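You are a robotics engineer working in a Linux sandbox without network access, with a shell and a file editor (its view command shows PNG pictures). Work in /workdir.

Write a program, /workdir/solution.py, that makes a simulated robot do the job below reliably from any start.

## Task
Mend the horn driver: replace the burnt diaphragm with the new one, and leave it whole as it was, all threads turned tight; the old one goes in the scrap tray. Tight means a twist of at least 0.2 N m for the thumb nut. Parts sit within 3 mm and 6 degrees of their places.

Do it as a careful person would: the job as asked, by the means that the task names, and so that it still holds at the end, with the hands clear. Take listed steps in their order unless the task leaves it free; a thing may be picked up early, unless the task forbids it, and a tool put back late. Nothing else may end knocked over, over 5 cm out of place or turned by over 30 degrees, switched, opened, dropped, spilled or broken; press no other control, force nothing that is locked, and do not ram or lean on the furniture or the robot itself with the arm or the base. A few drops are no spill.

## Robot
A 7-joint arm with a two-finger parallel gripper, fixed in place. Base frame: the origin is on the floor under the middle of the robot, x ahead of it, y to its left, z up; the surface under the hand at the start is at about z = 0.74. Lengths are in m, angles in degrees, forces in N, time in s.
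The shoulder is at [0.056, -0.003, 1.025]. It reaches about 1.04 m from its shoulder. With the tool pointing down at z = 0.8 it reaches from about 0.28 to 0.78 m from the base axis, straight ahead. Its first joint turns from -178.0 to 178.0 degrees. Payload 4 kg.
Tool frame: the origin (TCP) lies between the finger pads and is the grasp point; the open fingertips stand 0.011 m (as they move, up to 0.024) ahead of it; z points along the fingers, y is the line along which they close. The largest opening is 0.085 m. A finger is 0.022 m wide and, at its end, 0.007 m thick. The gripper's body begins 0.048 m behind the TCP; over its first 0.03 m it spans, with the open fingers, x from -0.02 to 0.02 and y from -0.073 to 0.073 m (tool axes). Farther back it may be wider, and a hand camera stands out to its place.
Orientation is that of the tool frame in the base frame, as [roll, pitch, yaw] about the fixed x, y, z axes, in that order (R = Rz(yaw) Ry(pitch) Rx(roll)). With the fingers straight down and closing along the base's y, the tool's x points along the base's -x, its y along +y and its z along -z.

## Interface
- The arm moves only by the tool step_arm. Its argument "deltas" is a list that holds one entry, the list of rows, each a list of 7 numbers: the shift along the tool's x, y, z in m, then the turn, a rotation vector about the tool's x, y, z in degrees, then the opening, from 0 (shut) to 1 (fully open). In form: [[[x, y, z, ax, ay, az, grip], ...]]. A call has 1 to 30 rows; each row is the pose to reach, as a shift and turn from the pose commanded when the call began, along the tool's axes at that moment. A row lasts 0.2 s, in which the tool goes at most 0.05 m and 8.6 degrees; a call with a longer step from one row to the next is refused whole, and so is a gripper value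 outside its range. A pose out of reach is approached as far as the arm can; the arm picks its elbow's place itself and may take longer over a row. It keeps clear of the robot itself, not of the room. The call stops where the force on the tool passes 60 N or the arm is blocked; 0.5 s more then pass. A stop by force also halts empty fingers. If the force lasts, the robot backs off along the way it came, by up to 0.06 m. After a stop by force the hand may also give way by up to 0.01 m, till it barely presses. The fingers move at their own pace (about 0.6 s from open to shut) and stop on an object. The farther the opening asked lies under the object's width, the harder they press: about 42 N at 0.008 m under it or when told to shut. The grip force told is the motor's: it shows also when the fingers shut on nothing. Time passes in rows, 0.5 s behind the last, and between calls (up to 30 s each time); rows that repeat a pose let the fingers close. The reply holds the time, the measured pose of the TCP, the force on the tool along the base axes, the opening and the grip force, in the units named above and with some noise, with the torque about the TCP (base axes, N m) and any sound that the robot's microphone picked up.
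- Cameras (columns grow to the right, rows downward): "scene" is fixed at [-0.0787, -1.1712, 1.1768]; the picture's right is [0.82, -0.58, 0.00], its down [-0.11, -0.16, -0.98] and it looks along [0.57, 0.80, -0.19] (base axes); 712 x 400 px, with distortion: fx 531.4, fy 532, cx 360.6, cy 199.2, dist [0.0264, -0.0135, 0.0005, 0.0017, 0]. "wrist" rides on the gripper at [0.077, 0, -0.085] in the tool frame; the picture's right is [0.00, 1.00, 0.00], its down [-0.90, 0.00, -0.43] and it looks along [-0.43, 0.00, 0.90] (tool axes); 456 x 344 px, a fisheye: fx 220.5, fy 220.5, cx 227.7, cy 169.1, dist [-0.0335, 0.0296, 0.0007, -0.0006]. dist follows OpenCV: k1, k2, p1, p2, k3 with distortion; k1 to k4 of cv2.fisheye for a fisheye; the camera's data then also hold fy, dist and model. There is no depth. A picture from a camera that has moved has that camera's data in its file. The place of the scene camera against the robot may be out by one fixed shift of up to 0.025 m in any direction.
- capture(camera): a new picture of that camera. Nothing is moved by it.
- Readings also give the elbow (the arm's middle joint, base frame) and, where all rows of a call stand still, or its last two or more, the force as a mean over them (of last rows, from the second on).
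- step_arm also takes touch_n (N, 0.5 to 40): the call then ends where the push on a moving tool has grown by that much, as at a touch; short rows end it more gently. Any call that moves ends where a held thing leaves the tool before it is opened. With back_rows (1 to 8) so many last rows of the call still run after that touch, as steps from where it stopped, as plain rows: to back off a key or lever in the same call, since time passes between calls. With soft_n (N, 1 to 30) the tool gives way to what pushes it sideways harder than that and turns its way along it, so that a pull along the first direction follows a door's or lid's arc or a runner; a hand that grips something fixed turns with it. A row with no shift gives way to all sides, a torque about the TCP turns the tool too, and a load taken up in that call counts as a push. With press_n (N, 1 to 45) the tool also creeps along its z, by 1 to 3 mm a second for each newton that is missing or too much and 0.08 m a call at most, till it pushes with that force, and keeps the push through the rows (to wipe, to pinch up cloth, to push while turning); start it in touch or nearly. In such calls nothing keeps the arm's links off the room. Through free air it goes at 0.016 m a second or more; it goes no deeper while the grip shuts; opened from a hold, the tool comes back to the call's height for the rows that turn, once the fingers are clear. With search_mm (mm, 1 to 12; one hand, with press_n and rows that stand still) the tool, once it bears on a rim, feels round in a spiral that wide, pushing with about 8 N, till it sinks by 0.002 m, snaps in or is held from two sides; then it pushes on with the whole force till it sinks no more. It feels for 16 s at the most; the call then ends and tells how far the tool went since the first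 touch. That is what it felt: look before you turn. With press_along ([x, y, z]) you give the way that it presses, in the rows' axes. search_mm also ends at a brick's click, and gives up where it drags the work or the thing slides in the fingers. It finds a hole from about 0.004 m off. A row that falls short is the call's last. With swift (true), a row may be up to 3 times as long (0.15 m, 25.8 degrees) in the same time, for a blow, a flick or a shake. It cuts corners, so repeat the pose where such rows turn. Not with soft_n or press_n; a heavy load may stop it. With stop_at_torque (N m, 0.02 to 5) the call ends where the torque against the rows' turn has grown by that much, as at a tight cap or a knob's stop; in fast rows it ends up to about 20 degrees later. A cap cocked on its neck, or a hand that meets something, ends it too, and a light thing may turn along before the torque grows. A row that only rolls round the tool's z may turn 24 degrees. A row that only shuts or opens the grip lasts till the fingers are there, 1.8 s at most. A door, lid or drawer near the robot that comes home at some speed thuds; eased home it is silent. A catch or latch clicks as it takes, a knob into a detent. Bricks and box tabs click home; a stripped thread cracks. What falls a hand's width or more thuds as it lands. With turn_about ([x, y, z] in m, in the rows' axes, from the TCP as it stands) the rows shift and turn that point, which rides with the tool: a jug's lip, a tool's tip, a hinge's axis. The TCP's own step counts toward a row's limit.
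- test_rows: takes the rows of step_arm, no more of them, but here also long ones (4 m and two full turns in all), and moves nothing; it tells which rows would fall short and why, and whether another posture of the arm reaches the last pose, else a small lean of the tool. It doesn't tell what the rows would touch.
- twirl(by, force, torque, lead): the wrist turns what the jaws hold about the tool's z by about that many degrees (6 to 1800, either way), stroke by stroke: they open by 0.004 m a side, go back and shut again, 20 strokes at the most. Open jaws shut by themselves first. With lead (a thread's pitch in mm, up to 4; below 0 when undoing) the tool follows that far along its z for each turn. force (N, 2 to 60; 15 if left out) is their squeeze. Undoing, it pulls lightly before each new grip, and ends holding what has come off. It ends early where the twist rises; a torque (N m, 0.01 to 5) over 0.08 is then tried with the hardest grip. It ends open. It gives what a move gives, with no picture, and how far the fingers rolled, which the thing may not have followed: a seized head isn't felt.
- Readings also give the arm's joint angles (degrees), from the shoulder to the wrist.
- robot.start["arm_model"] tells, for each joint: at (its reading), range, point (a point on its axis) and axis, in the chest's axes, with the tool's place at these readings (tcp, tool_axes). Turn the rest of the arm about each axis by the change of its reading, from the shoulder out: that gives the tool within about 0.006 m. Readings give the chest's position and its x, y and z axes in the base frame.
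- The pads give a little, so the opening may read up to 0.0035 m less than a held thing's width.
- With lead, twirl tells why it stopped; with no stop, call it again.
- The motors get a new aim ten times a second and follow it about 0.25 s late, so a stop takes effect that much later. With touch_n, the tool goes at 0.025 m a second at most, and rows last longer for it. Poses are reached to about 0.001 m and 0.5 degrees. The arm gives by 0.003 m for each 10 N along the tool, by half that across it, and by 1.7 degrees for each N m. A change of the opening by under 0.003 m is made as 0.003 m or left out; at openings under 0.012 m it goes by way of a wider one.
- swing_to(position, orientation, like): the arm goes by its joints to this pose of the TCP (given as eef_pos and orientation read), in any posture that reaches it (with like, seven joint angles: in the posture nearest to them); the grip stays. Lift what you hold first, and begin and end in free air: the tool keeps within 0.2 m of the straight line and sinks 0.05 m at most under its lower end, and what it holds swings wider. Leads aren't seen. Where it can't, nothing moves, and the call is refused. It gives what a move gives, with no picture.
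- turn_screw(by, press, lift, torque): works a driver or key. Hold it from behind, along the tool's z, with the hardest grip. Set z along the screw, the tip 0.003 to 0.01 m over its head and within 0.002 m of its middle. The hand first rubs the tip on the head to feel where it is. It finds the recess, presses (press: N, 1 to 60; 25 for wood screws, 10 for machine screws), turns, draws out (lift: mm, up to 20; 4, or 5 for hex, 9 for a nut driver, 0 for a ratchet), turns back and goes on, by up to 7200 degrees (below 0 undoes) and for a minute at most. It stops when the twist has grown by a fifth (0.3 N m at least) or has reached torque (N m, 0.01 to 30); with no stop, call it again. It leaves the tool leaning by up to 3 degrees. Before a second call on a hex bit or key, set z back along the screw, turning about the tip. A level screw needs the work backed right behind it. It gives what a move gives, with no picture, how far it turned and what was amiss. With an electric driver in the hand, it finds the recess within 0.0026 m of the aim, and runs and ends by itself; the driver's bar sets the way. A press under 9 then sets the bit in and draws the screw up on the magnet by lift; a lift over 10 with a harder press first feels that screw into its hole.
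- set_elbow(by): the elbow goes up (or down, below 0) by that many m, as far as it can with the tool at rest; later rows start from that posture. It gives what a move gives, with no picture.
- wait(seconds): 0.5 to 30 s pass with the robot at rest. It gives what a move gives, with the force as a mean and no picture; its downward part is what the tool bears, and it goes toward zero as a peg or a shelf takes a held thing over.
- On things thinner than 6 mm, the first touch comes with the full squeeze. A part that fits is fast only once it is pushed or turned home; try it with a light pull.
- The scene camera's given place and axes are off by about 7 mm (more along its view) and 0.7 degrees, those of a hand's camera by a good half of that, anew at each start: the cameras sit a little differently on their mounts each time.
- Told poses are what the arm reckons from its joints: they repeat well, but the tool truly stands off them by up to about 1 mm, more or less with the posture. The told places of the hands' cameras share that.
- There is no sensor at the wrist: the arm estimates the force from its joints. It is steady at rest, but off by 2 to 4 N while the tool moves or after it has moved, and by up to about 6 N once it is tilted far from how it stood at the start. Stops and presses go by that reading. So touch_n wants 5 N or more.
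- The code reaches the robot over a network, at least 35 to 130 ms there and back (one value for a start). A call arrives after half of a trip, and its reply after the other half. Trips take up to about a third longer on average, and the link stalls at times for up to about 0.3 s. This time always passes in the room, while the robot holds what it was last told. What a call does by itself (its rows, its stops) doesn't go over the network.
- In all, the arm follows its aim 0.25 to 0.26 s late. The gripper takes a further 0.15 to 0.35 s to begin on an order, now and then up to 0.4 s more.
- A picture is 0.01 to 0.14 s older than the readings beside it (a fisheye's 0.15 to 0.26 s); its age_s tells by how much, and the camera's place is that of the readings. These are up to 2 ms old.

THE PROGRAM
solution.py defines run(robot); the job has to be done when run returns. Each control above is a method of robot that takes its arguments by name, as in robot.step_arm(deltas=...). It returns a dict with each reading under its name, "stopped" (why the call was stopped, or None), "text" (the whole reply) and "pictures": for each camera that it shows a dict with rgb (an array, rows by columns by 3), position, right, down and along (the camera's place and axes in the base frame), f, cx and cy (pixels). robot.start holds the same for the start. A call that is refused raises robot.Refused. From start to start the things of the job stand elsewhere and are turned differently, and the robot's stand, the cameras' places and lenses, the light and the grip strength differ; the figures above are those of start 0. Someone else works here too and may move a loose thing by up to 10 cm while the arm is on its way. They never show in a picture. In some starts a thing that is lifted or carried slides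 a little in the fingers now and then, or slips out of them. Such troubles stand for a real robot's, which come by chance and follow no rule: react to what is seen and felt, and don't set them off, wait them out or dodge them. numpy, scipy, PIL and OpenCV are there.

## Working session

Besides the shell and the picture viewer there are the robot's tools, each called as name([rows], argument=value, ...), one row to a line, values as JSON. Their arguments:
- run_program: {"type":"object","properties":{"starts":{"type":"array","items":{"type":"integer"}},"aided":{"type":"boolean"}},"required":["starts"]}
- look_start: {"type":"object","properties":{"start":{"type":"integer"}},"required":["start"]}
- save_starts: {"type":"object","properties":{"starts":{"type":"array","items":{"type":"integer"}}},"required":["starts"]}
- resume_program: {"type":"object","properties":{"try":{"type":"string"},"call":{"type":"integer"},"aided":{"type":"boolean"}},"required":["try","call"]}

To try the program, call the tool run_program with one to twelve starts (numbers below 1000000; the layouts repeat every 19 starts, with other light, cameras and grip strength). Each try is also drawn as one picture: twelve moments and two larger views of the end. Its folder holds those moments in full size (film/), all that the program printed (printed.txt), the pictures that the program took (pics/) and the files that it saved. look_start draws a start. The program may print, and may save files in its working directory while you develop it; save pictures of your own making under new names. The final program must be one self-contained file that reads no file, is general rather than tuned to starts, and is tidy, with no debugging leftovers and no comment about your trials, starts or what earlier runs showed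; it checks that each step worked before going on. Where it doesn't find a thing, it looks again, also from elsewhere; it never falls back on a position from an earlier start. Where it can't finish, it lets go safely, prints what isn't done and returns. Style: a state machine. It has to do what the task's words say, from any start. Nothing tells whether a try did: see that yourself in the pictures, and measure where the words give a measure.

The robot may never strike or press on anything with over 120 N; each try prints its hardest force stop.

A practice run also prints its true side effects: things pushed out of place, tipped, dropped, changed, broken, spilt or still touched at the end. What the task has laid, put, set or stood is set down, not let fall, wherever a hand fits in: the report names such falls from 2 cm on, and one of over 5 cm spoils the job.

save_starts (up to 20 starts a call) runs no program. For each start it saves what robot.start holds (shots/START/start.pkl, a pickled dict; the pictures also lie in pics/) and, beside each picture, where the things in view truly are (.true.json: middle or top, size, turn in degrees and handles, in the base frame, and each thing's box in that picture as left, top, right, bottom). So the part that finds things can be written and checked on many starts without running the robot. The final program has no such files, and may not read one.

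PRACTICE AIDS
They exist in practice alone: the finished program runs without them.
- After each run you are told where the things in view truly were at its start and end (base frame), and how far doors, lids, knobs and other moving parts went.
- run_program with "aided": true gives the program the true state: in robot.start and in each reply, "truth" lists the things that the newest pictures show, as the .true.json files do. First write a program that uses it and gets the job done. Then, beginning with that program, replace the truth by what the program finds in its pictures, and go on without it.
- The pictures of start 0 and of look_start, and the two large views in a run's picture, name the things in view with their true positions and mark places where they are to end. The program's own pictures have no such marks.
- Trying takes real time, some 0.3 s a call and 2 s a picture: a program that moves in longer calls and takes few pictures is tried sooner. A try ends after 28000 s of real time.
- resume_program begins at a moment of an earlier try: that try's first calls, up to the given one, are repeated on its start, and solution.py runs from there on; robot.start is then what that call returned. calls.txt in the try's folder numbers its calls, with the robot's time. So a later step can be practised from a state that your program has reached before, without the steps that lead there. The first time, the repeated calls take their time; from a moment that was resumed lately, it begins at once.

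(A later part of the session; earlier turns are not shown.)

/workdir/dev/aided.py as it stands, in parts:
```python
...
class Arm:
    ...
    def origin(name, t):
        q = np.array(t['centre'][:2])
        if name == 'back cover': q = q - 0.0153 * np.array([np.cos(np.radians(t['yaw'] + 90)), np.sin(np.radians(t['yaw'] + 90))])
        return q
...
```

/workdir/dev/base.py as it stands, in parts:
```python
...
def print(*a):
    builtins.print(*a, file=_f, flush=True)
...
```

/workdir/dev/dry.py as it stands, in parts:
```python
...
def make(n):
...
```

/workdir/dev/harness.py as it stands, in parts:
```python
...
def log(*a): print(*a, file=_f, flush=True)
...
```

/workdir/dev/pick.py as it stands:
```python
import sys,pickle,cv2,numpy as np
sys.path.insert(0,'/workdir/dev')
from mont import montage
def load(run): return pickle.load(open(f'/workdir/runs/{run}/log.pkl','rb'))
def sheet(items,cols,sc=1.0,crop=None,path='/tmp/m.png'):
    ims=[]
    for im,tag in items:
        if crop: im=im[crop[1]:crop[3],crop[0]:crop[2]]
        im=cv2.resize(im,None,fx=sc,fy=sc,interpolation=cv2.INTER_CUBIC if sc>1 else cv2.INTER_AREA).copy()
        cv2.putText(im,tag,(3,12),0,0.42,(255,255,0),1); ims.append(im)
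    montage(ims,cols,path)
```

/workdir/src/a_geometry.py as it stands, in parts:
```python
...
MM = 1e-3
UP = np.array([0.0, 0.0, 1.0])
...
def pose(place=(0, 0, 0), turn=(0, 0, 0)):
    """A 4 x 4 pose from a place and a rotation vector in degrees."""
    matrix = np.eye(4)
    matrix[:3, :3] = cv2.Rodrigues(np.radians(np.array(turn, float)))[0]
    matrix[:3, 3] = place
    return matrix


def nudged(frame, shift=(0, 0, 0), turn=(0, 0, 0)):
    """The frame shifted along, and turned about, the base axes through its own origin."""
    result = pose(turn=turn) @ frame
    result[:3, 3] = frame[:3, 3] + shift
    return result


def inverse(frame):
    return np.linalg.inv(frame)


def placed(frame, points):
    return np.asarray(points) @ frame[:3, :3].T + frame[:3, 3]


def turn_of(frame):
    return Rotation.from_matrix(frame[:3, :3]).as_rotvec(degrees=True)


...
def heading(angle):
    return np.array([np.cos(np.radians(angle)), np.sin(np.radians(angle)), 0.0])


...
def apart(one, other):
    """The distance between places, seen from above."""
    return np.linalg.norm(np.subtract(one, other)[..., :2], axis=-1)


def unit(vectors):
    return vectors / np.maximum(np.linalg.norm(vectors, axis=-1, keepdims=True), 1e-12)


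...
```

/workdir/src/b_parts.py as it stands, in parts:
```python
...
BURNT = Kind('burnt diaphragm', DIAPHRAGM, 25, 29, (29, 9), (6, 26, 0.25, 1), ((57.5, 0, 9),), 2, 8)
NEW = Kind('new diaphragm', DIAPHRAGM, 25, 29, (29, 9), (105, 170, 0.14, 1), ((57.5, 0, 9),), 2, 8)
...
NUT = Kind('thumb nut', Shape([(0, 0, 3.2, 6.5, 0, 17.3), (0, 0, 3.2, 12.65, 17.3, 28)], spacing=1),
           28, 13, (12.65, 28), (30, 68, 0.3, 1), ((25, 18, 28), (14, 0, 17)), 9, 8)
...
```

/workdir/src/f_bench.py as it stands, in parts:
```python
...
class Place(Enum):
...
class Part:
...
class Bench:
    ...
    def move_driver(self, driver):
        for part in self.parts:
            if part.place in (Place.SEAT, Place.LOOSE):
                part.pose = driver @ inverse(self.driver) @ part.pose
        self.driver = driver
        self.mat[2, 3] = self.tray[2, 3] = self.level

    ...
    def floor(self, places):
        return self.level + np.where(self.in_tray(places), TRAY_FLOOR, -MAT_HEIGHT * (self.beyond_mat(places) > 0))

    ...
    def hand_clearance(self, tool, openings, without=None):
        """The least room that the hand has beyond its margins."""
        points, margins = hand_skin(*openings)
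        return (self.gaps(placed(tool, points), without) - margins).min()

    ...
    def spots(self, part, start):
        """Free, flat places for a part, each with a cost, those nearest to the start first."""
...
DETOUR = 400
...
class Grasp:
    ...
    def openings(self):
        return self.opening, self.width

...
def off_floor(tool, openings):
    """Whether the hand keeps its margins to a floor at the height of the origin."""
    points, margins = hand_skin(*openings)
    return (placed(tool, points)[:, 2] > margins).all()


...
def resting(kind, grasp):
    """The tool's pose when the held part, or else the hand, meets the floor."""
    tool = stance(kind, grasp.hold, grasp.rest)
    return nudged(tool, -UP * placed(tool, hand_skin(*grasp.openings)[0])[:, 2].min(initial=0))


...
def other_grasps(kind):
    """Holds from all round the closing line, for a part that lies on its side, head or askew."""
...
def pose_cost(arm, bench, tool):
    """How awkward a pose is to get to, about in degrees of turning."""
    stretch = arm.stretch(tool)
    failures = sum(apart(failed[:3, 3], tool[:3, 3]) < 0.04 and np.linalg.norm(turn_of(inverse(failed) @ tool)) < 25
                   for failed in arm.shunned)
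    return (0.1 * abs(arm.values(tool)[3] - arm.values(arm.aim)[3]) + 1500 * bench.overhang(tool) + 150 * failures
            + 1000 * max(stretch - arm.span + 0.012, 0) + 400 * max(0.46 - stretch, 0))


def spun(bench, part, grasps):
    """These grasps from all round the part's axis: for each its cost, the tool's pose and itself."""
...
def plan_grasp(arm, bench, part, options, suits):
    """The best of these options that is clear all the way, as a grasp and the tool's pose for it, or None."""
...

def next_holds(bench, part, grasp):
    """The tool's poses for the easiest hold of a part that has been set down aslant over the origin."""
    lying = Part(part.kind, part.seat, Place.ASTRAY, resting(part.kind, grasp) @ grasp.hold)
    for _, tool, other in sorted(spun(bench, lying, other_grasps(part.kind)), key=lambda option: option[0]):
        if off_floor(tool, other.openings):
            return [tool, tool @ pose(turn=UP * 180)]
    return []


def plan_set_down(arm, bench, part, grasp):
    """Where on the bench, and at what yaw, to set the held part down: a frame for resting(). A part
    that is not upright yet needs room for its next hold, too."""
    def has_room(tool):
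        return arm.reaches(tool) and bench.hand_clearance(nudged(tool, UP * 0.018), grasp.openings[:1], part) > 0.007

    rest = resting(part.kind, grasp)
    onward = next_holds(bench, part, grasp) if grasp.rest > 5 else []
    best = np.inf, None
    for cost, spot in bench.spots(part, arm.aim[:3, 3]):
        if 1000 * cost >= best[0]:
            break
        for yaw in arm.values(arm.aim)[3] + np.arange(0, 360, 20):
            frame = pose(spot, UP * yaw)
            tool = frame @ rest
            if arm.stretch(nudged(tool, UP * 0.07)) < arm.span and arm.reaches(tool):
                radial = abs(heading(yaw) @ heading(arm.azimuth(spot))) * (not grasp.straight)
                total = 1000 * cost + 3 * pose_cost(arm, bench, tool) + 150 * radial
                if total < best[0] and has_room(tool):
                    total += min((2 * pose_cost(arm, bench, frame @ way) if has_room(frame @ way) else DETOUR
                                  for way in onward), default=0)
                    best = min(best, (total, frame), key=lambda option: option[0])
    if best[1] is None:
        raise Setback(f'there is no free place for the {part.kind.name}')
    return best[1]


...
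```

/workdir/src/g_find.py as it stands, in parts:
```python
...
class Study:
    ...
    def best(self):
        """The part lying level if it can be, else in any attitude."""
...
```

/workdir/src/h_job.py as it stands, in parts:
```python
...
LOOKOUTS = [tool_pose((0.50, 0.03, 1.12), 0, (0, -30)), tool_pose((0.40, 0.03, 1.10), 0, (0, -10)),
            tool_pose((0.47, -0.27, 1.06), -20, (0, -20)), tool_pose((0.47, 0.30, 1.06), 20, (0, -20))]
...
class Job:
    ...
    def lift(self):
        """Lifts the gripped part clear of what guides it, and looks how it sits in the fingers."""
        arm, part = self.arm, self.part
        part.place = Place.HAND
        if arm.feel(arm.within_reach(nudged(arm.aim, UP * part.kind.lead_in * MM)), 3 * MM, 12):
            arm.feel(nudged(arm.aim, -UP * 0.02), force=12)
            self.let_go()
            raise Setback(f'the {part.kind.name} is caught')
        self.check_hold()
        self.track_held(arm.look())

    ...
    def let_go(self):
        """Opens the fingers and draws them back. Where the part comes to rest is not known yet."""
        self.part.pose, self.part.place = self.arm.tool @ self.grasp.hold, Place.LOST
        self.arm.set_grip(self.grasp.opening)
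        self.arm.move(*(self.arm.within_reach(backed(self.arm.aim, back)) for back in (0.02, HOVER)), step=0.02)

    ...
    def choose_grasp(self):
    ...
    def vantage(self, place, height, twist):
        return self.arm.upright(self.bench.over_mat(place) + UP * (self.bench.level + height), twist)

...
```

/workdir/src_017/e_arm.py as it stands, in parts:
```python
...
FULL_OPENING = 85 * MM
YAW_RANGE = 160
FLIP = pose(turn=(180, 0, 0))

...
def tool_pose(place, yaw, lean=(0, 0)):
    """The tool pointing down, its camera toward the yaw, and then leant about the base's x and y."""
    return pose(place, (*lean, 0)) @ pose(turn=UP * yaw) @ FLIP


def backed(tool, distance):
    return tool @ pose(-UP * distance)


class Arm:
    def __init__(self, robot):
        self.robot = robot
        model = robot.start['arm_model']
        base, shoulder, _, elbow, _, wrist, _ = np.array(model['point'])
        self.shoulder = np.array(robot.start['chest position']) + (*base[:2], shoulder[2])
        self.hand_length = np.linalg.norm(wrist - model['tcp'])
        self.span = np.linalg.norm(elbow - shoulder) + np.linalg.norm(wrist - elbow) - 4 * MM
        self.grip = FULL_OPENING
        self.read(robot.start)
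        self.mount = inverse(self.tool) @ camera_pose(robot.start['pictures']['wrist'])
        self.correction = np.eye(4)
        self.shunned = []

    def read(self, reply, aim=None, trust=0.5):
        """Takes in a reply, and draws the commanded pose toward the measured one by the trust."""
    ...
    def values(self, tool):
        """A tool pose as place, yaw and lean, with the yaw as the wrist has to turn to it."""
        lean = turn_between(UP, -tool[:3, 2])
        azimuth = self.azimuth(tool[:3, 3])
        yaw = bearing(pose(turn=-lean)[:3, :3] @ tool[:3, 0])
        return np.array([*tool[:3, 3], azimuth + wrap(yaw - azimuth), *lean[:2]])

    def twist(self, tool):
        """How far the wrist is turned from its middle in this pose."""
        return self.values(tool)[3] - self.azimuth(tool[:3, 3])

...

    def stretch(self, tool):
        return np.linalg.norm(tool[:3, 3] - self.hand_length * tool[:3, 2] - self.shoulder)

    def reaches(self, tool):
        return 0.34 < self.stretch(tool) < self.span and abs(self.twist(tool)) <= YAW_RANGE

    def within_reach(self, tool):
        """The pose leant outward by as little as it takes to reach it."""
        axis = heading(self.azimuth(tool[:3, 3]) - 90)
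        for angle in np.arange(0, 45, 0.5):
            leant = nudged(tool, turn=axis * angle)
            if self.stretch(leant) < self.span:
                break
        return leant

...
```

```bash
cd /workdir/dev && cat dry.py | head -70; export OMP_NUM_THREADS=1; python - <<'E'
import pickle,numpy as np
P=pickle.load(open('/workdir/runs/021_start144/log.pkl','rb'))
for i in (180,185,186,193,194):
    print(i,P[i]['tag'],np.round(P[i]['driver'][:3,3],3))
    for t in P[i]['truth']:
        if 'centre' in t: print('   ',t['name'],t['centre'],t.get('yaw'),t.get('tilt'),{k:v for k,v in t.items() if k not in('name','centre','yaw','tilt','box','size')})
E
```

```text
from lab import *
import lab, types
CAL=pickle.load(open('/tmp/cal2.pkl','rb'))
class Refused(Exception): pass
class Fake:
    Refused=Refused
    def __init__(s,n):
        s.start=pickle.load(open(f'/workdir/shots/{n%19}/start.pkl','rb')); s.T=tool_pose((.5,0,1.0),0); s.g=.085; s.rows=0; s.job=None; s.calls=0; s.least=1
    def reply(s,stopped=None):
        j=s.job; w=j.grasp.width if j and j.grasp and s.g<j.grasp.width-.005 and s.g>0 else None
        return dict(eef_pos=s.T[:3,3].tolist(),orientation=Rotation.from_matrix(s.T[:3,:3]).as_euler('xyz',degrees=True).tolist(),opening=w or s.g,gripper_force=30 if w else 0,stopped=stopped)
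    def step_arm(s,deltas,**k):
        prev=np.zeros(6); assert 1<=len(deltas[0])<=30,len(deltas[0]); s.calls+=1
        for r in deltas[0]:
            d=np.array(r[:6])-prev; prev=np.array(r[:6]); roll=abs(d[3])+abs(d[4])<1e-6
            assert np.linalg.norm(d[:3])<=.05 and np.linalg.norm(d[3:])<=(24 if roll else 8.6),d
            T=s.T@pose(r[:3],r[3:6]); s.rows+=1
            if s.job.arm.stretch(T)>s.job.arm.span+.0015: print('   OUT OF REACH',s.job.arm.stretch(T))
            c=s.job.bench.hand_clearance(T,(round(r[6]*.085,3),),s.job.part) if s.rows%2 else 1
            if c<-.0012: print('   CLEAR %.4f'%c,s.job.state,s.job.part.kind.name)
        s.T=T; s.g=r[6]*.085; return s.reply()
    def twirl(s,**k): s.g=.038; s.job.part.pose=s.job.bench.driver@s.job.part.seat; return s.reply('torque asked')
def make(n):
    C,D,mat,tray,room,grey=CAL[n]; r=Fake(n); j=Job(r); r.job=j; j.arm.read(r.reply()); b=j.bench=Bench(D,mat@pose(turn=UP*180*(mat[0,1]<0)),tray.copy(),room,grey)
    nd=things(load(f'013_start{n}')[0],'new diaphragm')[0]; p=b.stack[NEW]; p.pose=pose([*nd['centre'][:2],.748]); p.place=Place.BENCH
    cover,felt,ring,gasket,burnt,new=b.stack.values()
    j.arm.look=lambda:types.SimpleNamespace(tool=j.arm.tool,eye=(j.arm.tool@j.arm.mount)[:3,3])
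    def touch(t,beyond=0): j.arm.move(t); return 0
    j.touch_down=touch
    lab.fit_lying=lambda v,b,p:Fit(1,p.pose); lab.fit_on_stud=lab.fit_lying; lab.fit_driver=lambda v,b,**k:Fit(1,b.driver)
    lab.fit_held=lambda v,b,p,g,o:Fit(1,v.tool@g.hold); lab.spot_tray=lambda v,f,g:b.tray
    def search():
        p=j.part; t=tilt_of(p.pose)
        if p.kind is NUT and 60<t<110: p.pose=nudged(p.pose,turn=unit(np.cross(UP,p.pose[:3,2]))*(71-t)); p.pose[2,3]+=b.floor(p.middle)-placed(p.pose,NUT.skin)[:,2].min()
        elif t<65: p.pose=pose([*p.middle[:2],b.floor(p.middle)])
        p.place=b.place_of(p); j.rise(); return State.CHOOSE
    j.search=search
    return r,j
def go(r,j,verbose=True,until=None):
    j.state=State.CHOOSE
    while j.state is not State.DONE and not (until and until()):
        t0=time.time(); st=j.state
        try: j.state=getattr(j,st.name.lower())()
        except Setback as e: print('   SETBACK',st,e); j.state=j.recover(st,e)
        if verbose and st in(State.SET_DOWN,State.SCRAP,State.TAKE) or time.time()-t0>4: print('  ',st.name,j.part.kind.name,j.part.place.name,j.part.middle,'tilt %.0f'%tilt_of(j.part.pose),'tw %.0f lean'%j.arm.twist(j.target),j.arm.values(j.target)[4:].round(),'w',j.grasp.width,j.grasp.opening,'rest',j.grasp.rest,'%.1fs'%(time.time()-t0))
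if __name__=='__main__':
    for n in eval(sys.argv[1]):
        r,j=make(n); t0=time.time(); spots=[]
        ol=j.lay
        def lay(f): spots.append((j.part.kind.name[:4],*(f[:2,3]*1000).round().astype(int).tolist(),*([round(tilt_of(f))] if tilt_of(f)>.1 else []))); ol(f)
        j.lay=lay; go(r,j,False); print(n,j.bench.driver[:2,3],'rows',r.rows,'calls',r.calls,'cpu %.0f'%(time.time()-t0),spots)
180 take thumb nut [0.622 0.098 0.804]
    driver magnet [0.622, 0.099, 0.803] -52.0 0 {'foot_top_z': [0.748, 0.859]}
    new diaphragm [0.623, 0.099, 0.816] -138.0 0 {'foot_top_z': [0.804, 0.829]}
    cork gasket [0.623, 0.099, 0.817] -53.0 0 {'foot_top_z': [0.813, 0.821]}
    clamp ring [0.622, 0.099, 0.829] -53.0 0 {'foot_top_z': [0.821, 0.838]}
    back cover [0.634, 0.107, 0.851] -52.0 0 {'foot_top_z': [0.839, 0.863]}
    thumb nut [0.669, 0.136, 0.859] 2.0 0 {'foot_top_z': [0.845, 0.873]}
    thumb nut [0.566, 0.121, 0.859] -22.0 0 {'foot_top_z': [0.845, 0.873]}
    thumb nut [0.644, 0.004, 0.771] 96.0 180 {'foot_top_z': [0.757, 0.785]}
    burnt diaphragm [0.65, -0.277, 0.764] -1.0 0 {'foot_top_z': [0.752, 0.777]}
    grey bench mat [0.615, 0.04, 0.744] -90.0 0 {'foot_top_z': [0.74, 0.748]}
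    scrap tray [0.665, -0.28, 0.76] -90.0 0 {'foot_top_z': [0.748, 0.773]}
    driver leaflet [0.88, -0.28, 0.873] -90.0 0 {'foot_top_z': [0.74, 1.005]}
    yellow duster [0.882, 0.319, 0.758] None None {'corners': [[0.886, 0.199, 0.753], [0.931, 0.43, 0.744], [0.931, 0.43, 0.744], [0.779, 0.248, 0.742]], 'top_z': 0.805, 'own_corners': [[0.931, 0.43, 0.744], [0.894, 0.338, 0.741], [0.824, 0.202, 0.741], [0.779, 0.248, 0.742]], 'lies_open': 0.2}
185 search thumb nut [0.622 0.098 0.804]
    driver magnet [0.622, 0.099, 0.803] -52.0 0 {'foot_top_z': [0.748, 0.859]}
    new diaphragm [0.623, 0.099, 0.816] -138.0 0 {'foot_top_z': [0.804, 0.829]}
    cork gasket [0.623, 0.099, 0.817] -53.0 0 {'foot_top_z': [0.813, 0.821]}
    clamp ring [0.622, 0.099, 0.829] -53.0 0 {'foot_top_z': [0.821, 0.838]}
    back cover [0.634, 0.107, 0.851] -52.0 0 {'foot_top_z': [0.839, 0.863]}
    thumb nut [0.669, 0.136, 0.859] 2.0 0 {'foot_top_z': [0.845, 0.873]}
    thumb nut [0.566, 0.121, 0.859] -22.0 0 {'foot_top_z': [0.845, 0.873]}
    thumb nut [0.552, -0.075, 0.76] 169.0 90 {'foot_top_z': [0.744, 0.777]}
    burnt diaphragm [0.65, -0.277, 0.764] -1.0 0 {'foot_top_z': [0.752, 0.777]}
    grey bench mat [0.615, 0.04, 0.744] -90.0 0 {'foot_top_z': [0.74, 0.748]}
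    scrap tray [0.665, -0.28, 0.76] -90.0 0 {'foot_top_z': [0.748, 0.773]}
    driver leaflet [0.88, -0.28, 0.873] -90.0 0 {'foot_top_z': [0.74, 1.005]}
186 locate thumb nut [0.622 0.098 0.804]
    driver magnet [0.622, 0.099, 0.803] -52.0 0 {'foot_top_z': [0.748, 0.859]}
    new diaphragm [0.623, 0.099, 0.816] -138.0 0 {'foot_top_z': [0.804, 0.829]}
    cork gasket [0.623, 0.099, 0.817] -53.0 0 {'foot_top_z': [0.813, 0.821]}
    clamp ring [0.622, 0.099, 0.829] -53.0 0 {'foot_top_z': [0.821, 0.838]}
    back cover [0.634, 0.107, 0.851] -52.0 0 {'foot_top_z': [0.839, 0.863]}
    thumb nut [0.669, 0.136, 0.859] 2.0 0 {'foot_top_z': [0.845, 0.873]}
    thumb nut [0.566, 0.121, 0.859] -22.0 0 {'foot_top_z': [0.845, 0.873]}
    thumb nut [0.552, -0.075, 0.76] 169.0 90 {'foot_top_z': [0.744, 0.777]}
    burnt diaphragm [0.65, -0.277, 0.764] -1.0 0 {'foot_top_z': [0.752, 0.777]}
    grey bench mat [0.615, 0.04, 0.744] -90.0 0 {'foot_top_z': [0.74, 0.748]}
    scrap tray [0.665, -0.28, 0.76] -90.0 0 {'foot_top_z': [0.748, 0.773]}
    driver leaflet [0.88, -0.28, 0.873] -90.0 0 {'foot_top_z': [0.74, 1.005]}
193 search thumb nut [0.622 0.098 0.804]
    driver magnet [0.622, 0.099, 0.803] -52.0 0 {'foot_top_z': [0.748, 0.859]}
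    new diaphragm [0.623, 0.099, 0.816] -138.0 0 {'foot_top_z': [0.804, 0.829]}
    cork gasket [0.623, 0.099, 0.817] -53.0 0 {'foot_top_z': [0.813, 0.821]}
    clamp ring [0.622, 0.099, 0.829] -53.0 0 {'foot_top_z': [0.821, 0.838]}
    back cover [0.634, 0.107, 0.851] -52.0 0 {'foot_top_z': [0.839, 0.863]}
    thumb nut [0.669, 0.136, 0.859] 2.0 0 {'foot_top_z': [0.845, 0.873]}
    thumb nut [0.566, 0.121, 0.859] -22.0 0 {'foot_top_z': [0.845, 0.873]}
    thumb nut [0.549, -0.074, 0.76] 169.0 90 {'foot_top_z': [0.744, 0.777]}
    burnt diaphragm [0.65, -0.277, 0.764] -1.0 0 {'foot_top_z': [0.752, 0.777]}
    grey bench mat [0.615, 0.04, 0.744] -90.0 0 {'foot_top_z': [0.74, 0.748]}
    scrap tray [0.665, -0.28, 0.76] -90.0 0 {'foot_top_z': [0.748, 0.773]}
    driver leaflet [0.88, -0.28, 0.873] -90.0 0 {'foot_top_z': [0.74, 1.005]}
194 locate thumb nut [0.622 0.098 0.804]
    driver magnet [0.622, 0.099, 0.803] -52.0 0 {'foot_top_z': [0.748, 0.859]}
    new diaphragm [0.623, 0.099, 0.816] -138.0 0 {'foot_top_z': [0.804, 0.829]}
    cork gasket [0.623, 0.099, 0.817] -53.0 0 {'foot_top_z': [0.813, 0.821]}
    clamp ring [0.622, 0.099, 0.829] -53.0 0 {'foot_top_z': [0.821, 0.838]}
    back cover [0.634, 0.107, 0.851] -52.0 0 {'foot_top_z': [0.839, 0.863]}
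    thumb nut [0.669, 0.136, 0.859] 2.0 0 {'foot_top_z': [0.845, 0.873]}
    thumb nut [0.566, 0.121, 0.859] -22.0 0 {'foot_top_z': [0.845, 0.873]}
    thumb nut [0.549, -0.074, 0.76] 169.0 90 {'foot_top_z': [0.744, 0.777]}
    burnt diaphragm [0.65, -0.277, 0.764] -1.0 0 {'foot_top_z': [0.752, 0.777]}
    grey bench mat [0.615, 0.04, 0.744] -90.0 0 {'foot_top_z': [0.74, 0.748]}
    scrap tray [0.665, -0.28, 0.76] -90.0 0 {'foot_top_z': [0.748, 0.773]}
    driver leaflet [0.88, -0.28, 0.873] -90.0 0 {'foot_top_z': [0.74, 1.005]}
```

```bash
cd /workdir && cat src/b_parts.py; sed -n 1,60p src/a_geometry.py
```

```text
# ---------------------------------------------------------------- the things of the job

TABLE_HEIGHT = 0.74
THIRDS = (0, 120, 240)
STUDS = [60 * heading(angle)[:2] for angle in THIRDS]
MAGNET = Shape([(0, 0, 0, 71.5, -8, 0), (0, 0, 0, 75.9, -48, -8)]
               + [(*at, 0, 6, 0, 35) for at in STUDS] + [(*at, 0, 2.8, 35, 55) for at in STUDS],
               rounded=[(0, 0, 0, 18, 0, 6)], spacing=2)
MAGNET_HEIGHT, CAP_HEIGHT = 56 * MM, 58.4 * MM
THREAD_LENGTH, PITCH = 6 * MM, 1 * MM
MAT_HALF, MAT_HEIGHT = np.array([0.44, 0.16]), 8 * MM
MAT = Shape(boxes=[(0, -440, 440, -160, 160, -8, 0)], edged=False)
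TRAY = Shape(boxes=[box for turn, long, wide in ((0, 61, 56), (90, 56, 61), (180, 61, 56), (270, 56, 61))
                    for box in ((turn, -long, long, 0, wide, 0, 4), (turn, -long, long, wide, wide + 4, 0, 24))], edged=False)
TRAY_FLOOR = 4 * MM
TRAY_COLOUR, CREAM = (350, 368, 0.35, 1), (28, 80, 0.1, 0.33)


@dataclass(frozen=True, eq=False)
class Kind:
    """What a part looks like and how it is handled. Sizes are in mm, heights over its foot."""
    name: str
    shape: Shape
    height: float
    radius: float
    rim: tuple                # radius and height of its plainest circle
    colour: tuple             # hue from, hue to, saturation from, saturation to
    bands: tuple              # width, bottom and top of each place to hold it by, the usual one first
    tips: float               # height of the fingertips in the usual hold
    lead_in: float            # how far over its seat it first meets what guides it
    shade: int = 0            # a grey part is lighter (1) or darker (-1) than the bench
    reversible: bool = False  # both faces are alike
    soft: bool = False        # it squashes in the grip

    @property
    def middle(self):
        return UP * self.height / 2 * MM

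    @property
    def members(self):
        return [(self.shape, np.eye(4))]

    @cached_property
    def skin(self):
        return self.shape.skin(3 * MM)


DIAPHRAGM = Shape([(0, 0, 19, 29, 0, 9), (0, 0, 0, 22.25, 9, 18.3)], rounded=[(0, 0, 0, 19.7, 18.3, 19)],
                  domes=[(0, 0, 0, 6, 19, 24.5)])
BURNT = Kind('burnt diaphragm', DIAPHRAGM, 25, 29, (29, 9), (6, 26, 0.25, 1), ((57.5, 0, 9),), 2, 8)
NEW = Kind('new diaphragm', DIAPHRAGM, 25, 29, (29, 9), (105, 170, 0.14, 1), ((57.5, 0, 9),), 2, 8)
GASKET = Kind('cork gasket', Shape([(0, 0, 23.35, 28.9, 0, 8)]),
              8, 29, (28.9, 8), (22, 70, 0.2, 0.7), ((57.5, 0, 8),), 2, 14, reversible=True)
RING = Kind('clamp ring', Shape([(0, 0, 23.4, 28.8, 0, 17), (0, 0, 18.4, 23.4, 8, 9.6)]),
            17, 29, (28.8, 17), (192, 235, 0.3, 1), ((57.5, 0, 17),), 3, 8, reversible=True)
FELT = Kind('felt damper', Shape([(0, 0, 0, 22.1, 0, 19.5)]),
            19.5, 22, (22.1, 19.5), (0, 360, 0, 0.12), ((44, 0, 19.5),), 10, 8, shade=1, reversible=True, soft=True)
COVER = Kind('back cover',
             Shape([(0, 0, 0, 31.9, 0, 6), (0, 0, 0, 27, 6, 22.2)] + [(*at, 4, 12.3, 0, 6) for at in STUDS],
                   [(angle, 20, 54, -8.1, 8.1, 0, 6) for angle in THIRDS], [(0, 0, 0, 25, 22.2, 23.7)]),
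             24, 73, (27, 22.2), (0, 360, 0, 0.25), ((54, 6, 22), (63.8, 0, 6)), 8, 20, shade=-1)
NUT = Kind('thumb nut', Shape([(0, 0, 3.2, 6.5, 0, 17.3), (0, 0, 3.2, 12.65, 17.3, 28)], spacing=1),
           28, 13, (12.65, 28), (30, 68, 0.3, 1), ((25, 18, 28), (14, 0, 17)), 9, 8)
SEAT_HEIGHTS = {BURNT: 0, NEW: 0, GASKET: 9, RING: 17, FELT: 26.5, COVER: 35, NUT: 41}


def levelled(kind, frame):
    """A part's pose made level, upright or upside down, about its middle."""
    level = nudged(frame, turn=turn_between(frame[:3, 2], UP * np.sign(frame[2, 2])))
    return nudged(level, placed(frame, kind.middle) - placed(level, kind.middle))


def set_on(kind, frame, floor):
    """A part's pose raised or lowered till it touches a floor."""
    return nudged(frame, UP * (floor - placed(frame, kind.skin)[:, 2]).max())


def seat_of(kind, stud=(0, 0)):
    """A part's pose in the assembled driver, from the middle of the magnet's top."""
    return pose(np.array([*stud, SEAT_HEIGHTS[kind]]) * MM)
"""Mends the horn driver: takes it apart, scraps the burnt diaphragm, and rebuilds it round the new one.

The wrist camera finds every part by fitting a model's edges to its pictures, before each grasp,
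in the hand and after each release. Parts are set down and seated by touch. A part that has been
moved or has slipped out is searched for, turned upright if need be, and the job goes on.
"""
import itertools
from dataclasses import dataclass
from enum import Enum, auto
from functools import cached_property, lru_cache
from typing import NamedTuple

import cv2
import numpy as np
from scipy.spatial.transform import Rotation

MM = 1e-3
UP = np.array([0.0, 0.0, 1.0])


# ---------------------------------------------------------------- geometry

def pose(place=(0, 0, 0), turn=(0, 0, 0)):
    """A 4 x 4 pose from a place and a rotation vector in degrees."""
    matrix = np.eye(4)
    matrix[:3, :3] = cv2.Rodrigues(np.radians(np.array(turn, float)))[0]
    matrix[:3, 3] = place
    return matrix


def nudged(frame, shift=(0, 0, 0), turn=(0, 0, 0)):
    """The frame shifted along, and turned about, the base axes through its own origin."""
    result = pose(turn=turn) @ frame
    result[:3, 3] = frame[:3, 3] + shift
    return result


def inverse(frame):
    return np.linalg.inv(frame)


def placed(frame, points):
    return np.asarray(points) @ frame[:3, :3].T + frame[:3, 3]


def turn_of(frame):
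    return Rotation.from_matrix(frame[:3, :3]).as_rotvec(degrees=True)


def turn_between(start, end):
    """The shortest rotation vector that takes one unit vector to another."""
    axis = np.cross(start, end)
    sine, cosine = np.linalg.norm(axis), np.dot(start, end)
    axis = axis / sine if sine > 1e-9 else np.array([1.0, 0, 0])
    return axis * np.degrees(np.arctan2(sine, cosine))


def tilt_of(frame):
    return np.degrees(np.arccos(np.clip(frame[2, 2], -1, 1)))
```

```bash
cd /workdir/dev && cat lab.py | head -40; export OMP_NUM_THREADS=1; cat > r144.py <<'E'
from dry import *
from mc2h import lie
P=pickle.load(open('/workdir/runs/021_start144/log.pkl','rb'))
r,j=make(144%19+19); b=j.bench; b.move_driver(P[194]['driver']); b.tray=pose([.665,-.28,b.level],UP*-90); b.mat[:2,3]=.615,.04
b.stack[NEW].place=Place.SEAT; b.stack[NEW].pose=b.driver@b.stack[NEW].seat; b.stack[BURNT].place=Place.TRAY; b.stack[BURNT].pose=pose([.65,-.277,.752])
p=min(b.nuts,key=lambda n:n.pose[1,3]); j.part=p; j.goal=Place.SEAT
for d in (169,-11):
    p.pose=lie(b,p,np.array([.549,-.074,0]),90,d); p.place=Place.ASTRAY; print('axis',p.pose[:3,2])
    j.arm.aim=j.vantage(p.middle*(1,1,0),.11,80)
    t0=time.time(); g,tool=j.choose_grasp(); print(g.rest,g.cost,j.arm.values(tool),time.time()-t0)
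    n=0
    for cost,tool,g in sorted(spun(b,p,other_grasps(NUT)),key=lambda o:o[0]):
        if g.rest!=0: continue
        c=[round(1e3*b.hand_clearance(backed(tool,k),g.openings[:1 if k else 2],p),1) for k in (0,.015,.035)]
        if off_floor(nudged(tool,-UP*b.level),g.openings):
            print(round(cost),j.arm.values(tool).round(2),'tw %.0f'%j.arm.twist(tool),j.arm.reaches(tool),c,g.openings,round(pose_cost(j.arm,b,tool))); n+=1
        if n>12: break
E
cat > mc2h.py <<'E'
from dry import *
def lie(b,p,xy,tilt,d):
    T=pose([*xy[:2],0],tilt*heading(d))@pose(-p.kind.middle); T[2,3]+=b.floor(xy)-placed(T,p.kind.skin)[:,2].min(); return T
E
python r144.py
```

```text
import sys,pickle,time,os; sys.path.insert(0,'/workdir/dev')
from pick import *
for _f in sorted(os.listdir('/workdir/src')):
    if _f[0] in 'abcdefgh' and _f.endswith('.py'): exec(compile(open('/workdir/src/'+_f).read(),_f,'exec'))
np.set_printoptions(precision=2,suppress=True,linewidth=170)
MOUNT=None
def mount_of(L):
    ms=[]
    for e in L:
        if e['cam']=='wrist':
            T=np.eye(4);T[:3,:3]=e['R'];T[:3,3]=e['p']; ms.append(inverse(T)@camera_pose(e['pic']))
    M=pose(np.median([m[:3,3] for m in ms],0)); M[:3,:3]=Rotation.from_matrix([m[:3,:3] for m in ms]).mean().as_matrix(); return M
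def mkview(e,M,corr=np.eye(4)):
    v=View(e['pic'],M,corr,e['opening']); v.e=e; return v
def overlay(v,bodies,others=(),sc=4,half=50,c=None):
    _,_,px,n=visible_edges(v,bodies,others)
    if c is None: c=(px.min(0)+px.max(0))/2 if len(px) else np.array([228,172])
    o=np.clip(np.round(c).astype(int)-half,0,np.array([456,344])-2*half)
    im=cv2.resize(v.rgb[o[1]:o[1]+2*half,o[0]:o[0]+2*half],None,fx=sc,fy=sc,interpolation=cv2.INTER_CUBIC).copy()
    for u in (px-o+.5)*sc-.5: 
        x,y=np.round(u).astype(int)
        if 0<=x<im.shape[1]-1 and 0<=y<im.shape[0]-1: im[y:y+2,x:x+2]=(255,0,255)
    return im
def things(e,name): return [t for t in e['truth'] if t['name']==name and 'centre' in t]
def true_driver(e):
    m=things(e,'driver magnet')[0]; return pose([*m['centre'][:2],0.804],UP*(m['yaw']+90))Traceback (most recent call last):
  File "/workdir/dev/r144.py", line 4, in <module>
    r,j=make(144%19+19); b=j.bench; b.move_driver(P[194]['driver']); b.tray=pose([.665,-.28,b.level],UP*-90); b.mat[:2,3]=.615,.04
        ~~~~^^^^^^^^^^^
  File "/workdir/dev/dry.py", line 24, in make
    C,D,mat,tray,room,grey=CAL[n]; r=Fake(n); j=Job(r); r.job=j; j.arm.read(r.reply()); b=j.bench=Bench(D,mat@pose(turn=UP*180*(mat[0,1]<0)),tray.copy(),room,grey)
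                           ~~~^^^
KeyError: 30
```

```bash
cd /workdir/dev && export OMP_NUM_THREADS=1; python - <<'E'
import pickle
C=pickle.load(open('/tmp/cal2.pkl','rb')); print(list(C))
E
sed -i 's/make(144%19+19)/make(25)/' r144.py; python r144.py
```

```text
[19, 20, 23, 24, 25, 27, 29, 33, 35, 36, 37]
axis [0.19 0.98 0.  ]
85 440.3125 [ 0.55 -0.07  0.78 79.    0.    0.  ] 52.93091893196106
92 [  0.55  -0.05   0.78  79.   -41.23   8.01] tw 85 True [np.float64(-29.0), np.float64(-26.5), np.float64(-18.6)] (0.039, 0.025) 1
93 [  0.55  -0.05   0.78  79.   -35.34   6.87] tw 85 True [np.float64(-29.8), np.float64(-18.1), np.float64(-13.5)] (0.039, 0.025) 1
94 [   0.55   -0.05    0.77 -101.    -47.12    9.16] tw -95 True [np.float64(-18.0), np.float64(-16.9), np.float64(-14.3)] (0.039, 0.025) 17
96 [   0.55   -0.06    0.78 -101.    -47.12    9.16] tw -94 True [np.float64(-16.3), np.float64(-15.2), np.float64(-12.9)] (0.039, 0.025) 17
96 [  0.55  -0.06   0.78  79.   -41.23   8.01] tw 86 True [np.float64(-27.9), np.float64(-27.6), np.float64(-17.5)] (0.039, 0.025) 1
96 [  0.55  -0.06   0.78  79.   -29.45   5.72] tw 86 True [np.float64(-18.6), np.float64(-13.6), np.float64(-16.0)] (0.039, 0.025) 1
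96 [  0.55  -0.06   0.78  79.   -29.45   5.72] tw 85 True [np.float64(-16.0), np.float64(-12.7), np.float64(-14.5)] (0.039, 0.025) 1
97 [   0.55   -0.05    0.77 -101.    -53.01   10.3 ] tw -95 True [np.float64(-24.6), np.float64(-25.7), np.float64(-15.9)] (0.039, 0.025) 17
97 [  0.55  -0.06   0.78  79.   -41.23   8.01] tw 85 True [np.float64(-26.8), np.float64(-29.9), np.float64(-15.3)] (0.039, 0.025) 1
98 [   0.55   -0.05    0.77 -101.    -53.01   10.3 ] tw -95 True [np.float64(-19.9), np.float64(-22.9), np.float64(-16.5)] (0.039, 0.025) 17
98 [  0.55  -0.06   0.78  79.   -35.34   6.87] tw 86 True [np.float64(-29.7), np.float64(-17.6), np.float64(-11.0)] (0.039, 0.025) 1
98 [  0.55  -0.06   0.78  79.   -35.34   6.87] tw 86 True [np.float64(-27.3), np.float64(-16.2), np.float64(-13.1)] (0.039, 0.025) 1
99 [   0.55   -0.05    0.78 -101.    -47.12    9.16] tw -95 True [np.float64(-14.3), np.float64(-13.2), np.float64(-14.7)] (0.039, 0.025) 17
axis [-0.19 -0.98  0.  ]
0 93.84999999999997 [ 0.54 -0.1   0.77 79.   47.12 -9.16] 7.190587043762207
92 [   0.54   -0.1     0.78 -101.     41.23   -8.01] tw -90 True [np.float64(1.3), np.float64(13.4), np.float64(28.2)] (0.039, 0.025) 17
93 [   0.55   -0.09    0.78 -101.     35.34   -6.87] tw -90 True [np.float64(1.9), np.float64(15.1), np.float64(31.3)] (0.039, 0.025) 17
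94 [ 0.54 -0.1   0.77 79.   47.12 -9.16] tw 90 True [np.float64(0.7), np.float64(11.6), np.float64(25.0)] (0.039, 0.025) 1
96 [ 0.55 -0.09  0.78 79.   47.12 -9.16] tw 90 True [np.float64(2.4), np.float64(13.4), np.float64(26.7)] (0.039, 0.025) 1
96 [   0.55   -0.09    0.78 -101.     41.23   -8.01] tw -90 True [np.float64(2.4), np.float64(14.5), np.float64(29.4)] (0.039, 0.025) 17
96 [   0.55   -0.09    0.78 -101.     29.45   -5.72] tw -90 True [np.float64(0.0), np.float64(14.1), np.float64(31.5)] (0.039, 0.025) 17
96 [   0.55   -0.09    0.78 -101.     29.45   -5.72] tw -90 True [np.float64(2.6), np.float64(16.7), np.float64(34.1)] (0.039, 0.025) 17
97 [  0.54  -0.1    0.77  79.    53.01 -10.3 ] tw 91 True [np.float64(0.3), np.float64(9.9), np.float64(21.7)] (0.039, 0.025) 1
97 [   0.55   -0.09    0.78 -101.     41.23   -8.01] tw -90 True [np.float64(4.6), np.float64(16.7), np.float64(31.6)] (0.039, 0.025) 17
98 [  0.55  -0.09   0.77  79.    53.01 -10.3 ] tw 90 True [np.float64(2.6), np.float64(12.2), np.float64(24.0)] (0.039, 0.025) 1
98 [   0.55   -0.09    0.78 -101.     35.34   -6.87] tw -91 True [np.float64(2.4), np.float64(15.6), np.float64(31.8)] (0.039, 0.025) 17
98 [   0.55   -0.09    0.78 -101.     35.34   -6.87] tw -90 True [np.float64(4.8), np.float64(18.0), np.float64(34.2)] (0.039, 0.025) 17
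99 [ 0.55 -0.09  0.78 79.   47.12 -9.16] tw 90 True [np.float64(4.5), np.float64(15.4), np.float64(28.7)] (0.039, 0.025) 1
```

```bash
cd /workdir/dev && export OMP_NUM_THREADS=1; cat > r144b.py <<'E'
exec(open('r144.py').read().split('for d in')[0])
p.pose=lie(b,p,np.array([.549,-.074,0]),90,169); p.place=Place.ASTRAY
j.arm.aim=j.vantage(p.middle*(1,1,0),.11,80)
g,tool=plan_grasp(j.arm,b,p,[o for o in spun(b,p,other_grasps(NUT)) if o[2].rest==85 and o[0]<445],lambda g:False)
j.arm.aim=tool; p.place=Place.HAND
print(g.hold,g.rest)
on=next_holds(b,p,g); print([ (w[:3,3],w[:3,2]) for w in on]); print('axis',(resting(NUT,g)@g.hold)[:3,2])
f=plan_set_down(j.arm,b,p,g); print(f[:3,3],(f@resting(NUT,g)@g.hold)[:3,2],[b.hand_clearance(nudged(f@w,UP*.018),g.openings[:1],p) for w in on])
print(len(b.spots(p,tool[:3,3])))
print(open('../src/d_chart.py').read().count('hand_skin'))
E
python r144b.py; grep -n -A32 "^def hand_skin" ../src/*.py | cut -d- -f3-
```

```text
[[ 0.    0.    1.   -0.02]
 [ 0.98 -0.19  0.    0.  ]
 [ 0.19  0.98 -0.    0.02]
 [ 0.    0.    0.    1.  ]] 85
[(array([0.02, 0.  , 0.03]), array([-0.6, -0. , -0.8])), (array([0.02, 0.  , 0.03]), array([-0.6, -0. , -0.8]))]
axis [ 1.   -0.    0.09]
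[ 0.55 -0.08  0.75] [0.19 0.98 0.09] [np.float64(-0.016800089128202963), np.float64(0.008468980650963664)]
1125
0
../src/a_geometry.py:193:def hand_skin(*openings):
    """Points on the fingers at these openings and on all behind them, in the tool frame, with
    the room that each is to keep."""
    behind = Shape([(0, 0, 0, 40, -150, -78), (0, 0, 0, 48, -350, -150)],
                   [(0, 30, 102, -18, 18, -115, -73), (0, 30, 82, -47, 47, -165, -133), (0, -54, -30, -20, 20, -115, -73)],
                   edged=False)
    points = np.vstack([behind.skin(14 * MM)] + [Shape(boxes=finger_boxes(opening), edged=False).skin(7 * MM)
                                                  for opening in openings])
    return points, np.clip(MM + 0.1 * (fingertip(max(openings)) - points[:, 2]), MM, 10 * MM)
```

```bash
cd /workdir && export OMP_NUM_THREADS=1; python - <<'E'
import sys; sys.path.insert(0,'dev'); from edit import sub
sub('e_arm.py','''        self.span = np.linalg.norm(elbow - shoulder) + np.linalg.norm(wrist - elbow) - 4 * MM
''','''        self.upper_arm, self.forearm = np.linalg.norm(elbow - shoulder), np.linalg.norm(wrist - elbow)
        self.span = self.upper_arm + self.forearm - 4 * MM
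''')
sub('e_arm.py','''    def stretch(self, tool):
        return np.linalg.norm(tool[:3, 3] - self.hand_length * tool[:3, 2] - self.shoulder)

    def reaches(self, tool):
        return 0.34 < self.stretch(tool) < self.span and abs(self.twist(tool)) <= YAW_RANGE
''','''    def to_wrist(self, tool):
        return tool[:3, 3] - self.hand_length * tool[:3, 2] - self.shoulder

    def stretch(self, tool):
        return np.linalg.norm(self.to_wrist(tool))

    def bend(self, tool):
        """The least angle between the forearm and the tool in this pose."""
        stretch = self.stretch(tool)
        cosine = (self.forearm ** 2 + stretch ** 2 - self.upper_arm ** 2) / (2 * self.forearm * stretch)
        return np.degrees(np.arccos(unit(self.to_wrist(tool)) @ tool[:3, 2]) - np.arccos(min(cosine, 1)))

    def reaches(self, tool):
        return 0.34 < self.stretch(tool) < self.span and abs(self.twist(tool)) <= YAW_RANGE and self.bend(tool) < MOST_BEND
''')
sub('e_arm.py','YAW_RANGE = 160\n','YAW_RANGE, MOST_BEND = 160, 106\n')
sub('f_bench.py','''    failures = sum(apart(failed[:3, 3], tool[:3, 3]) < 0.04 and np.linalg.norm(turn_of(inverse(failed) @ tool)) < 25
''','''    failures = sum(np.linalg.norm((failed - tool)[:3, 3]) < 0.07 and np.linalg.norm(turn_of(inverse(failed) @ tool)) < 25
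''')
E
grep -n "shunned" src/*.py | cut -c1-150
cd dev; python - <<'E'
from dry import *
r,j=make(25); a=j.arm
print(r.start['arm_model']['range'])
for T in (tool_pose((.4391,.3309,.7822),189.9,(-13.9,38.8)),tool_pose((.472,.3426,.8662),175.1,(-12,34.7)),tool_pose((.4732,.3413,.8677),188.3,(-10.2,35.8)),tool_pose((.58,.256,.886),0),tool_pose((.75,.0,.886),0),tool_pose((.6,.0,1.0),0),*LOOKOUTS): print(a.stretch(T),a.span,a.bend(T),a.stretch(backed(T,.06)),a.bend(backed(T,.06)))
E
```

```text
src/e_arm.py:36:        self.shunned = []
src/f_bench.py:269:                   for failed in arm.shunned)
src/h_job.py:92:            self.fewest_steps, self.patience, self.trouble, self.arm.shunned = len(steps), PATIENCE, '', []
src/h_job.py:234:            arm.shunned.append(self.target)
src/h_job.py:267:        twist = wrap(70 * len(self.arm.shunned), 300)
src/h_job.py:312:                arm.shunned.append(goal)
src/h_job.py:317:        self.arm.shunned.append(self.target)
src/h_job.py:443:            self.arm.shunned.append(view.tool)
src/h_job.py:470:            self.arm.shunned.append(view.tool)
[[-175.0, 175.0], [-126.0, 126.0], [-175.0, 175.0], [2.0, 145.0], [-175.0, 175.0], [-117.0, 117.0], [-175.0, 175.0]]
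0.6970283385320463 0.7311745746420439 107.13541097514128 0.7360245736134867 132.33616182431186
0.7174967421395205 0.7311745746420439 117.62023053739955 0.7591153576277263 135.57347695116454
0.7169249501029002 0.7311745746420439 117.34735077018412 0.7585177062356305 135.5414662538233
0.6041562657815577 0.7311745746420439 65.44451362928544 0.6237794833809134 74.14952238314734
0.7107283542135604 0.7311745746420439 86.71073421486679 0.727482538544369 98.89149375449894
0.6104123927726385 0.7311745746420439 77.89949033398335 0.6406085697633624 88.1166293238981
0.46284218622257284 0.7311745746420439 49.692302316855525 0.48833677546219334 59.84034257563015
0.47671789854843694 0.7311745746420439 72.74078048546463 0.5194381254642562 83.69384956549834
0.5212555424311192 0.7311745746420439 59.04310923451825 0.547361527740806 68.69275794715887
0.5374079833005463 0.7311745746420439 60.68800243174679 0.5627651748738094 70.17845889706132
```

```bash
cd /workdir && export OMP_NUM_THREADS=1; python - <<'E'
import sys; sys.path.insert(0,'dev'); from edit import sub
sub('e_arm.py','''    def reaches(self, tool):
        return 0.34 < self.stretch(tool) < self.span and abs(self.twist(tool)) <= YAW_RANGE and self.bend(tool) < MOST_BEND
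''','''    def too_far(self, tool):
        return self.stretch(tool) > self.span or self.bend(tool) > MOST_BEND

    def reaches(self, tool):
        return self.stretch(tool) > 0.34 and not self.too_far(tool) and abs(self.twist(tool)) <= YAW_RANGE
''')
sub('e_arm.py','''            if self.stretch(leant) < self.span:
''','''            if not self.too_far(leant):
''')
sub('e_arm.py','160, 106','160, 110')
sub('f_bench.py','''def next_holds(bench, part, grasp):
    """The tool's poses for the easiest hold of a part that has been set down aslant over the origin."""
    lying = Part(part.kind, part.seat, Place.ASTRAY, resting(part.kind, grasp) @ grasp.hold)
    for _, tool, other in sorted(spun(bench, lying, other_grasps(part.kind)), key=lambda option: option[0]):
        if off_floor(tool, other.openings):
            return [tool, tool @ pose(turn=UP * 180)]
    return []
''','''def next_hold(bench, part, grasp):
    """The tool's pose for the easiest hold of a part that has been set down aslant over the origin, or None."""
    lying = Part(part.kind, part.seat, Place.ASTRAY, resting(part.kind, grasp) @ grasp.hold)
    options = sorted(spun(bench, lying, other_grasps(part.kind)), key=lambda option: option[0])
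    return next((tool for _, tool, other in options if off_floor(tool, other.openings)), None)
''')
sub('f_bench.py','''    def has_room(tool):
        return arm.reaches(tool) and bench.hand_clearance(nudged(tool, UP * 0.018), grasp.openings[:1], part) > 0.007

''','''    def room(tool):
        return bench.hand_clearance(nudged(tool, UP * 0.018), grasp.openings[:1], part) if arm.reaches(tool) else 0

''')
sub('f_bench.py','''    onward = next_holds(bench, part, grasp) if grasp.rest > 5 else []
''','''    onward = next_hold(bench, part, grasp) if grasp.rest > 5 else None
''')
sub('f_bench.py','''            if arm.stretch(nudged(tool, UP * 0.07)) < arm.span and arm.reaches(tool):
''','''            if arm.reaches(tool) and not arm.too_far(nudged(tool, UP * 0.07)):
''')
sub('f_bench.py','''                if total < best[0] and has_room(tool):
                    total += min((2 * pose_cost(arm, bench, frame @ way) if has_room(frame @ way) else DETOUR
                                  for way in onward), default=0)
''','''                if total < best[0] and room(tool) > 0.007:
                    if onward is not None:
                        total += (2 * pose_cost(arm, bench, frame @ onward)
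                                  + DETOUR * np.clip(1 - room(frame @ onward) / 0.017, 0, 1))
''')
sub('h_job.py','''        else:
            self.let_go()

''','''        else:
            self.arm.shunned.append(self.target)
            self.let_go()

''')
E
sed -i 's/next_holds(b,p,g); print(\[ (w\[:3,3\],w\[:3,2\]) for w in on\])/[next_hold(b,p,g)]/' dev/r144b.py; cd dev; python r144b.py; (time python mc2.py 1 14) 2>&1 | tail -12 & (time python mc2.py 2 14) 2>&1 | tail -12; wait
```

```text
[[ 0.    0.    1.   -0.02]
 [ 0.98 -0.19  0.    0.  ]
 [ 0.19  0.98 -0.    0.02]
 [ 0.    0.    0.    1.  ]] 85
axis [ 1.   -0.    0.09]
[ 0.55 -0.06  0.75] [-0.19 -0.98  0.09] [np.float64(0.021324812258273873)]
1125
0
9 35 thumb nut 102 az 21 rel -117 90 ear -1 [0.64 0.09] ['there is no room to take the thumb nut'] 38s
Counter({1: 8, 2: 5, 'there is no room to take the thumb nut': 1})

real	2m11.298s
user	2m8.734s
sys	0m0.512s
Counter({2: 8, 1: 6})

real	2m26.509s
user	2m24.054s
sys	0m0.463s
```

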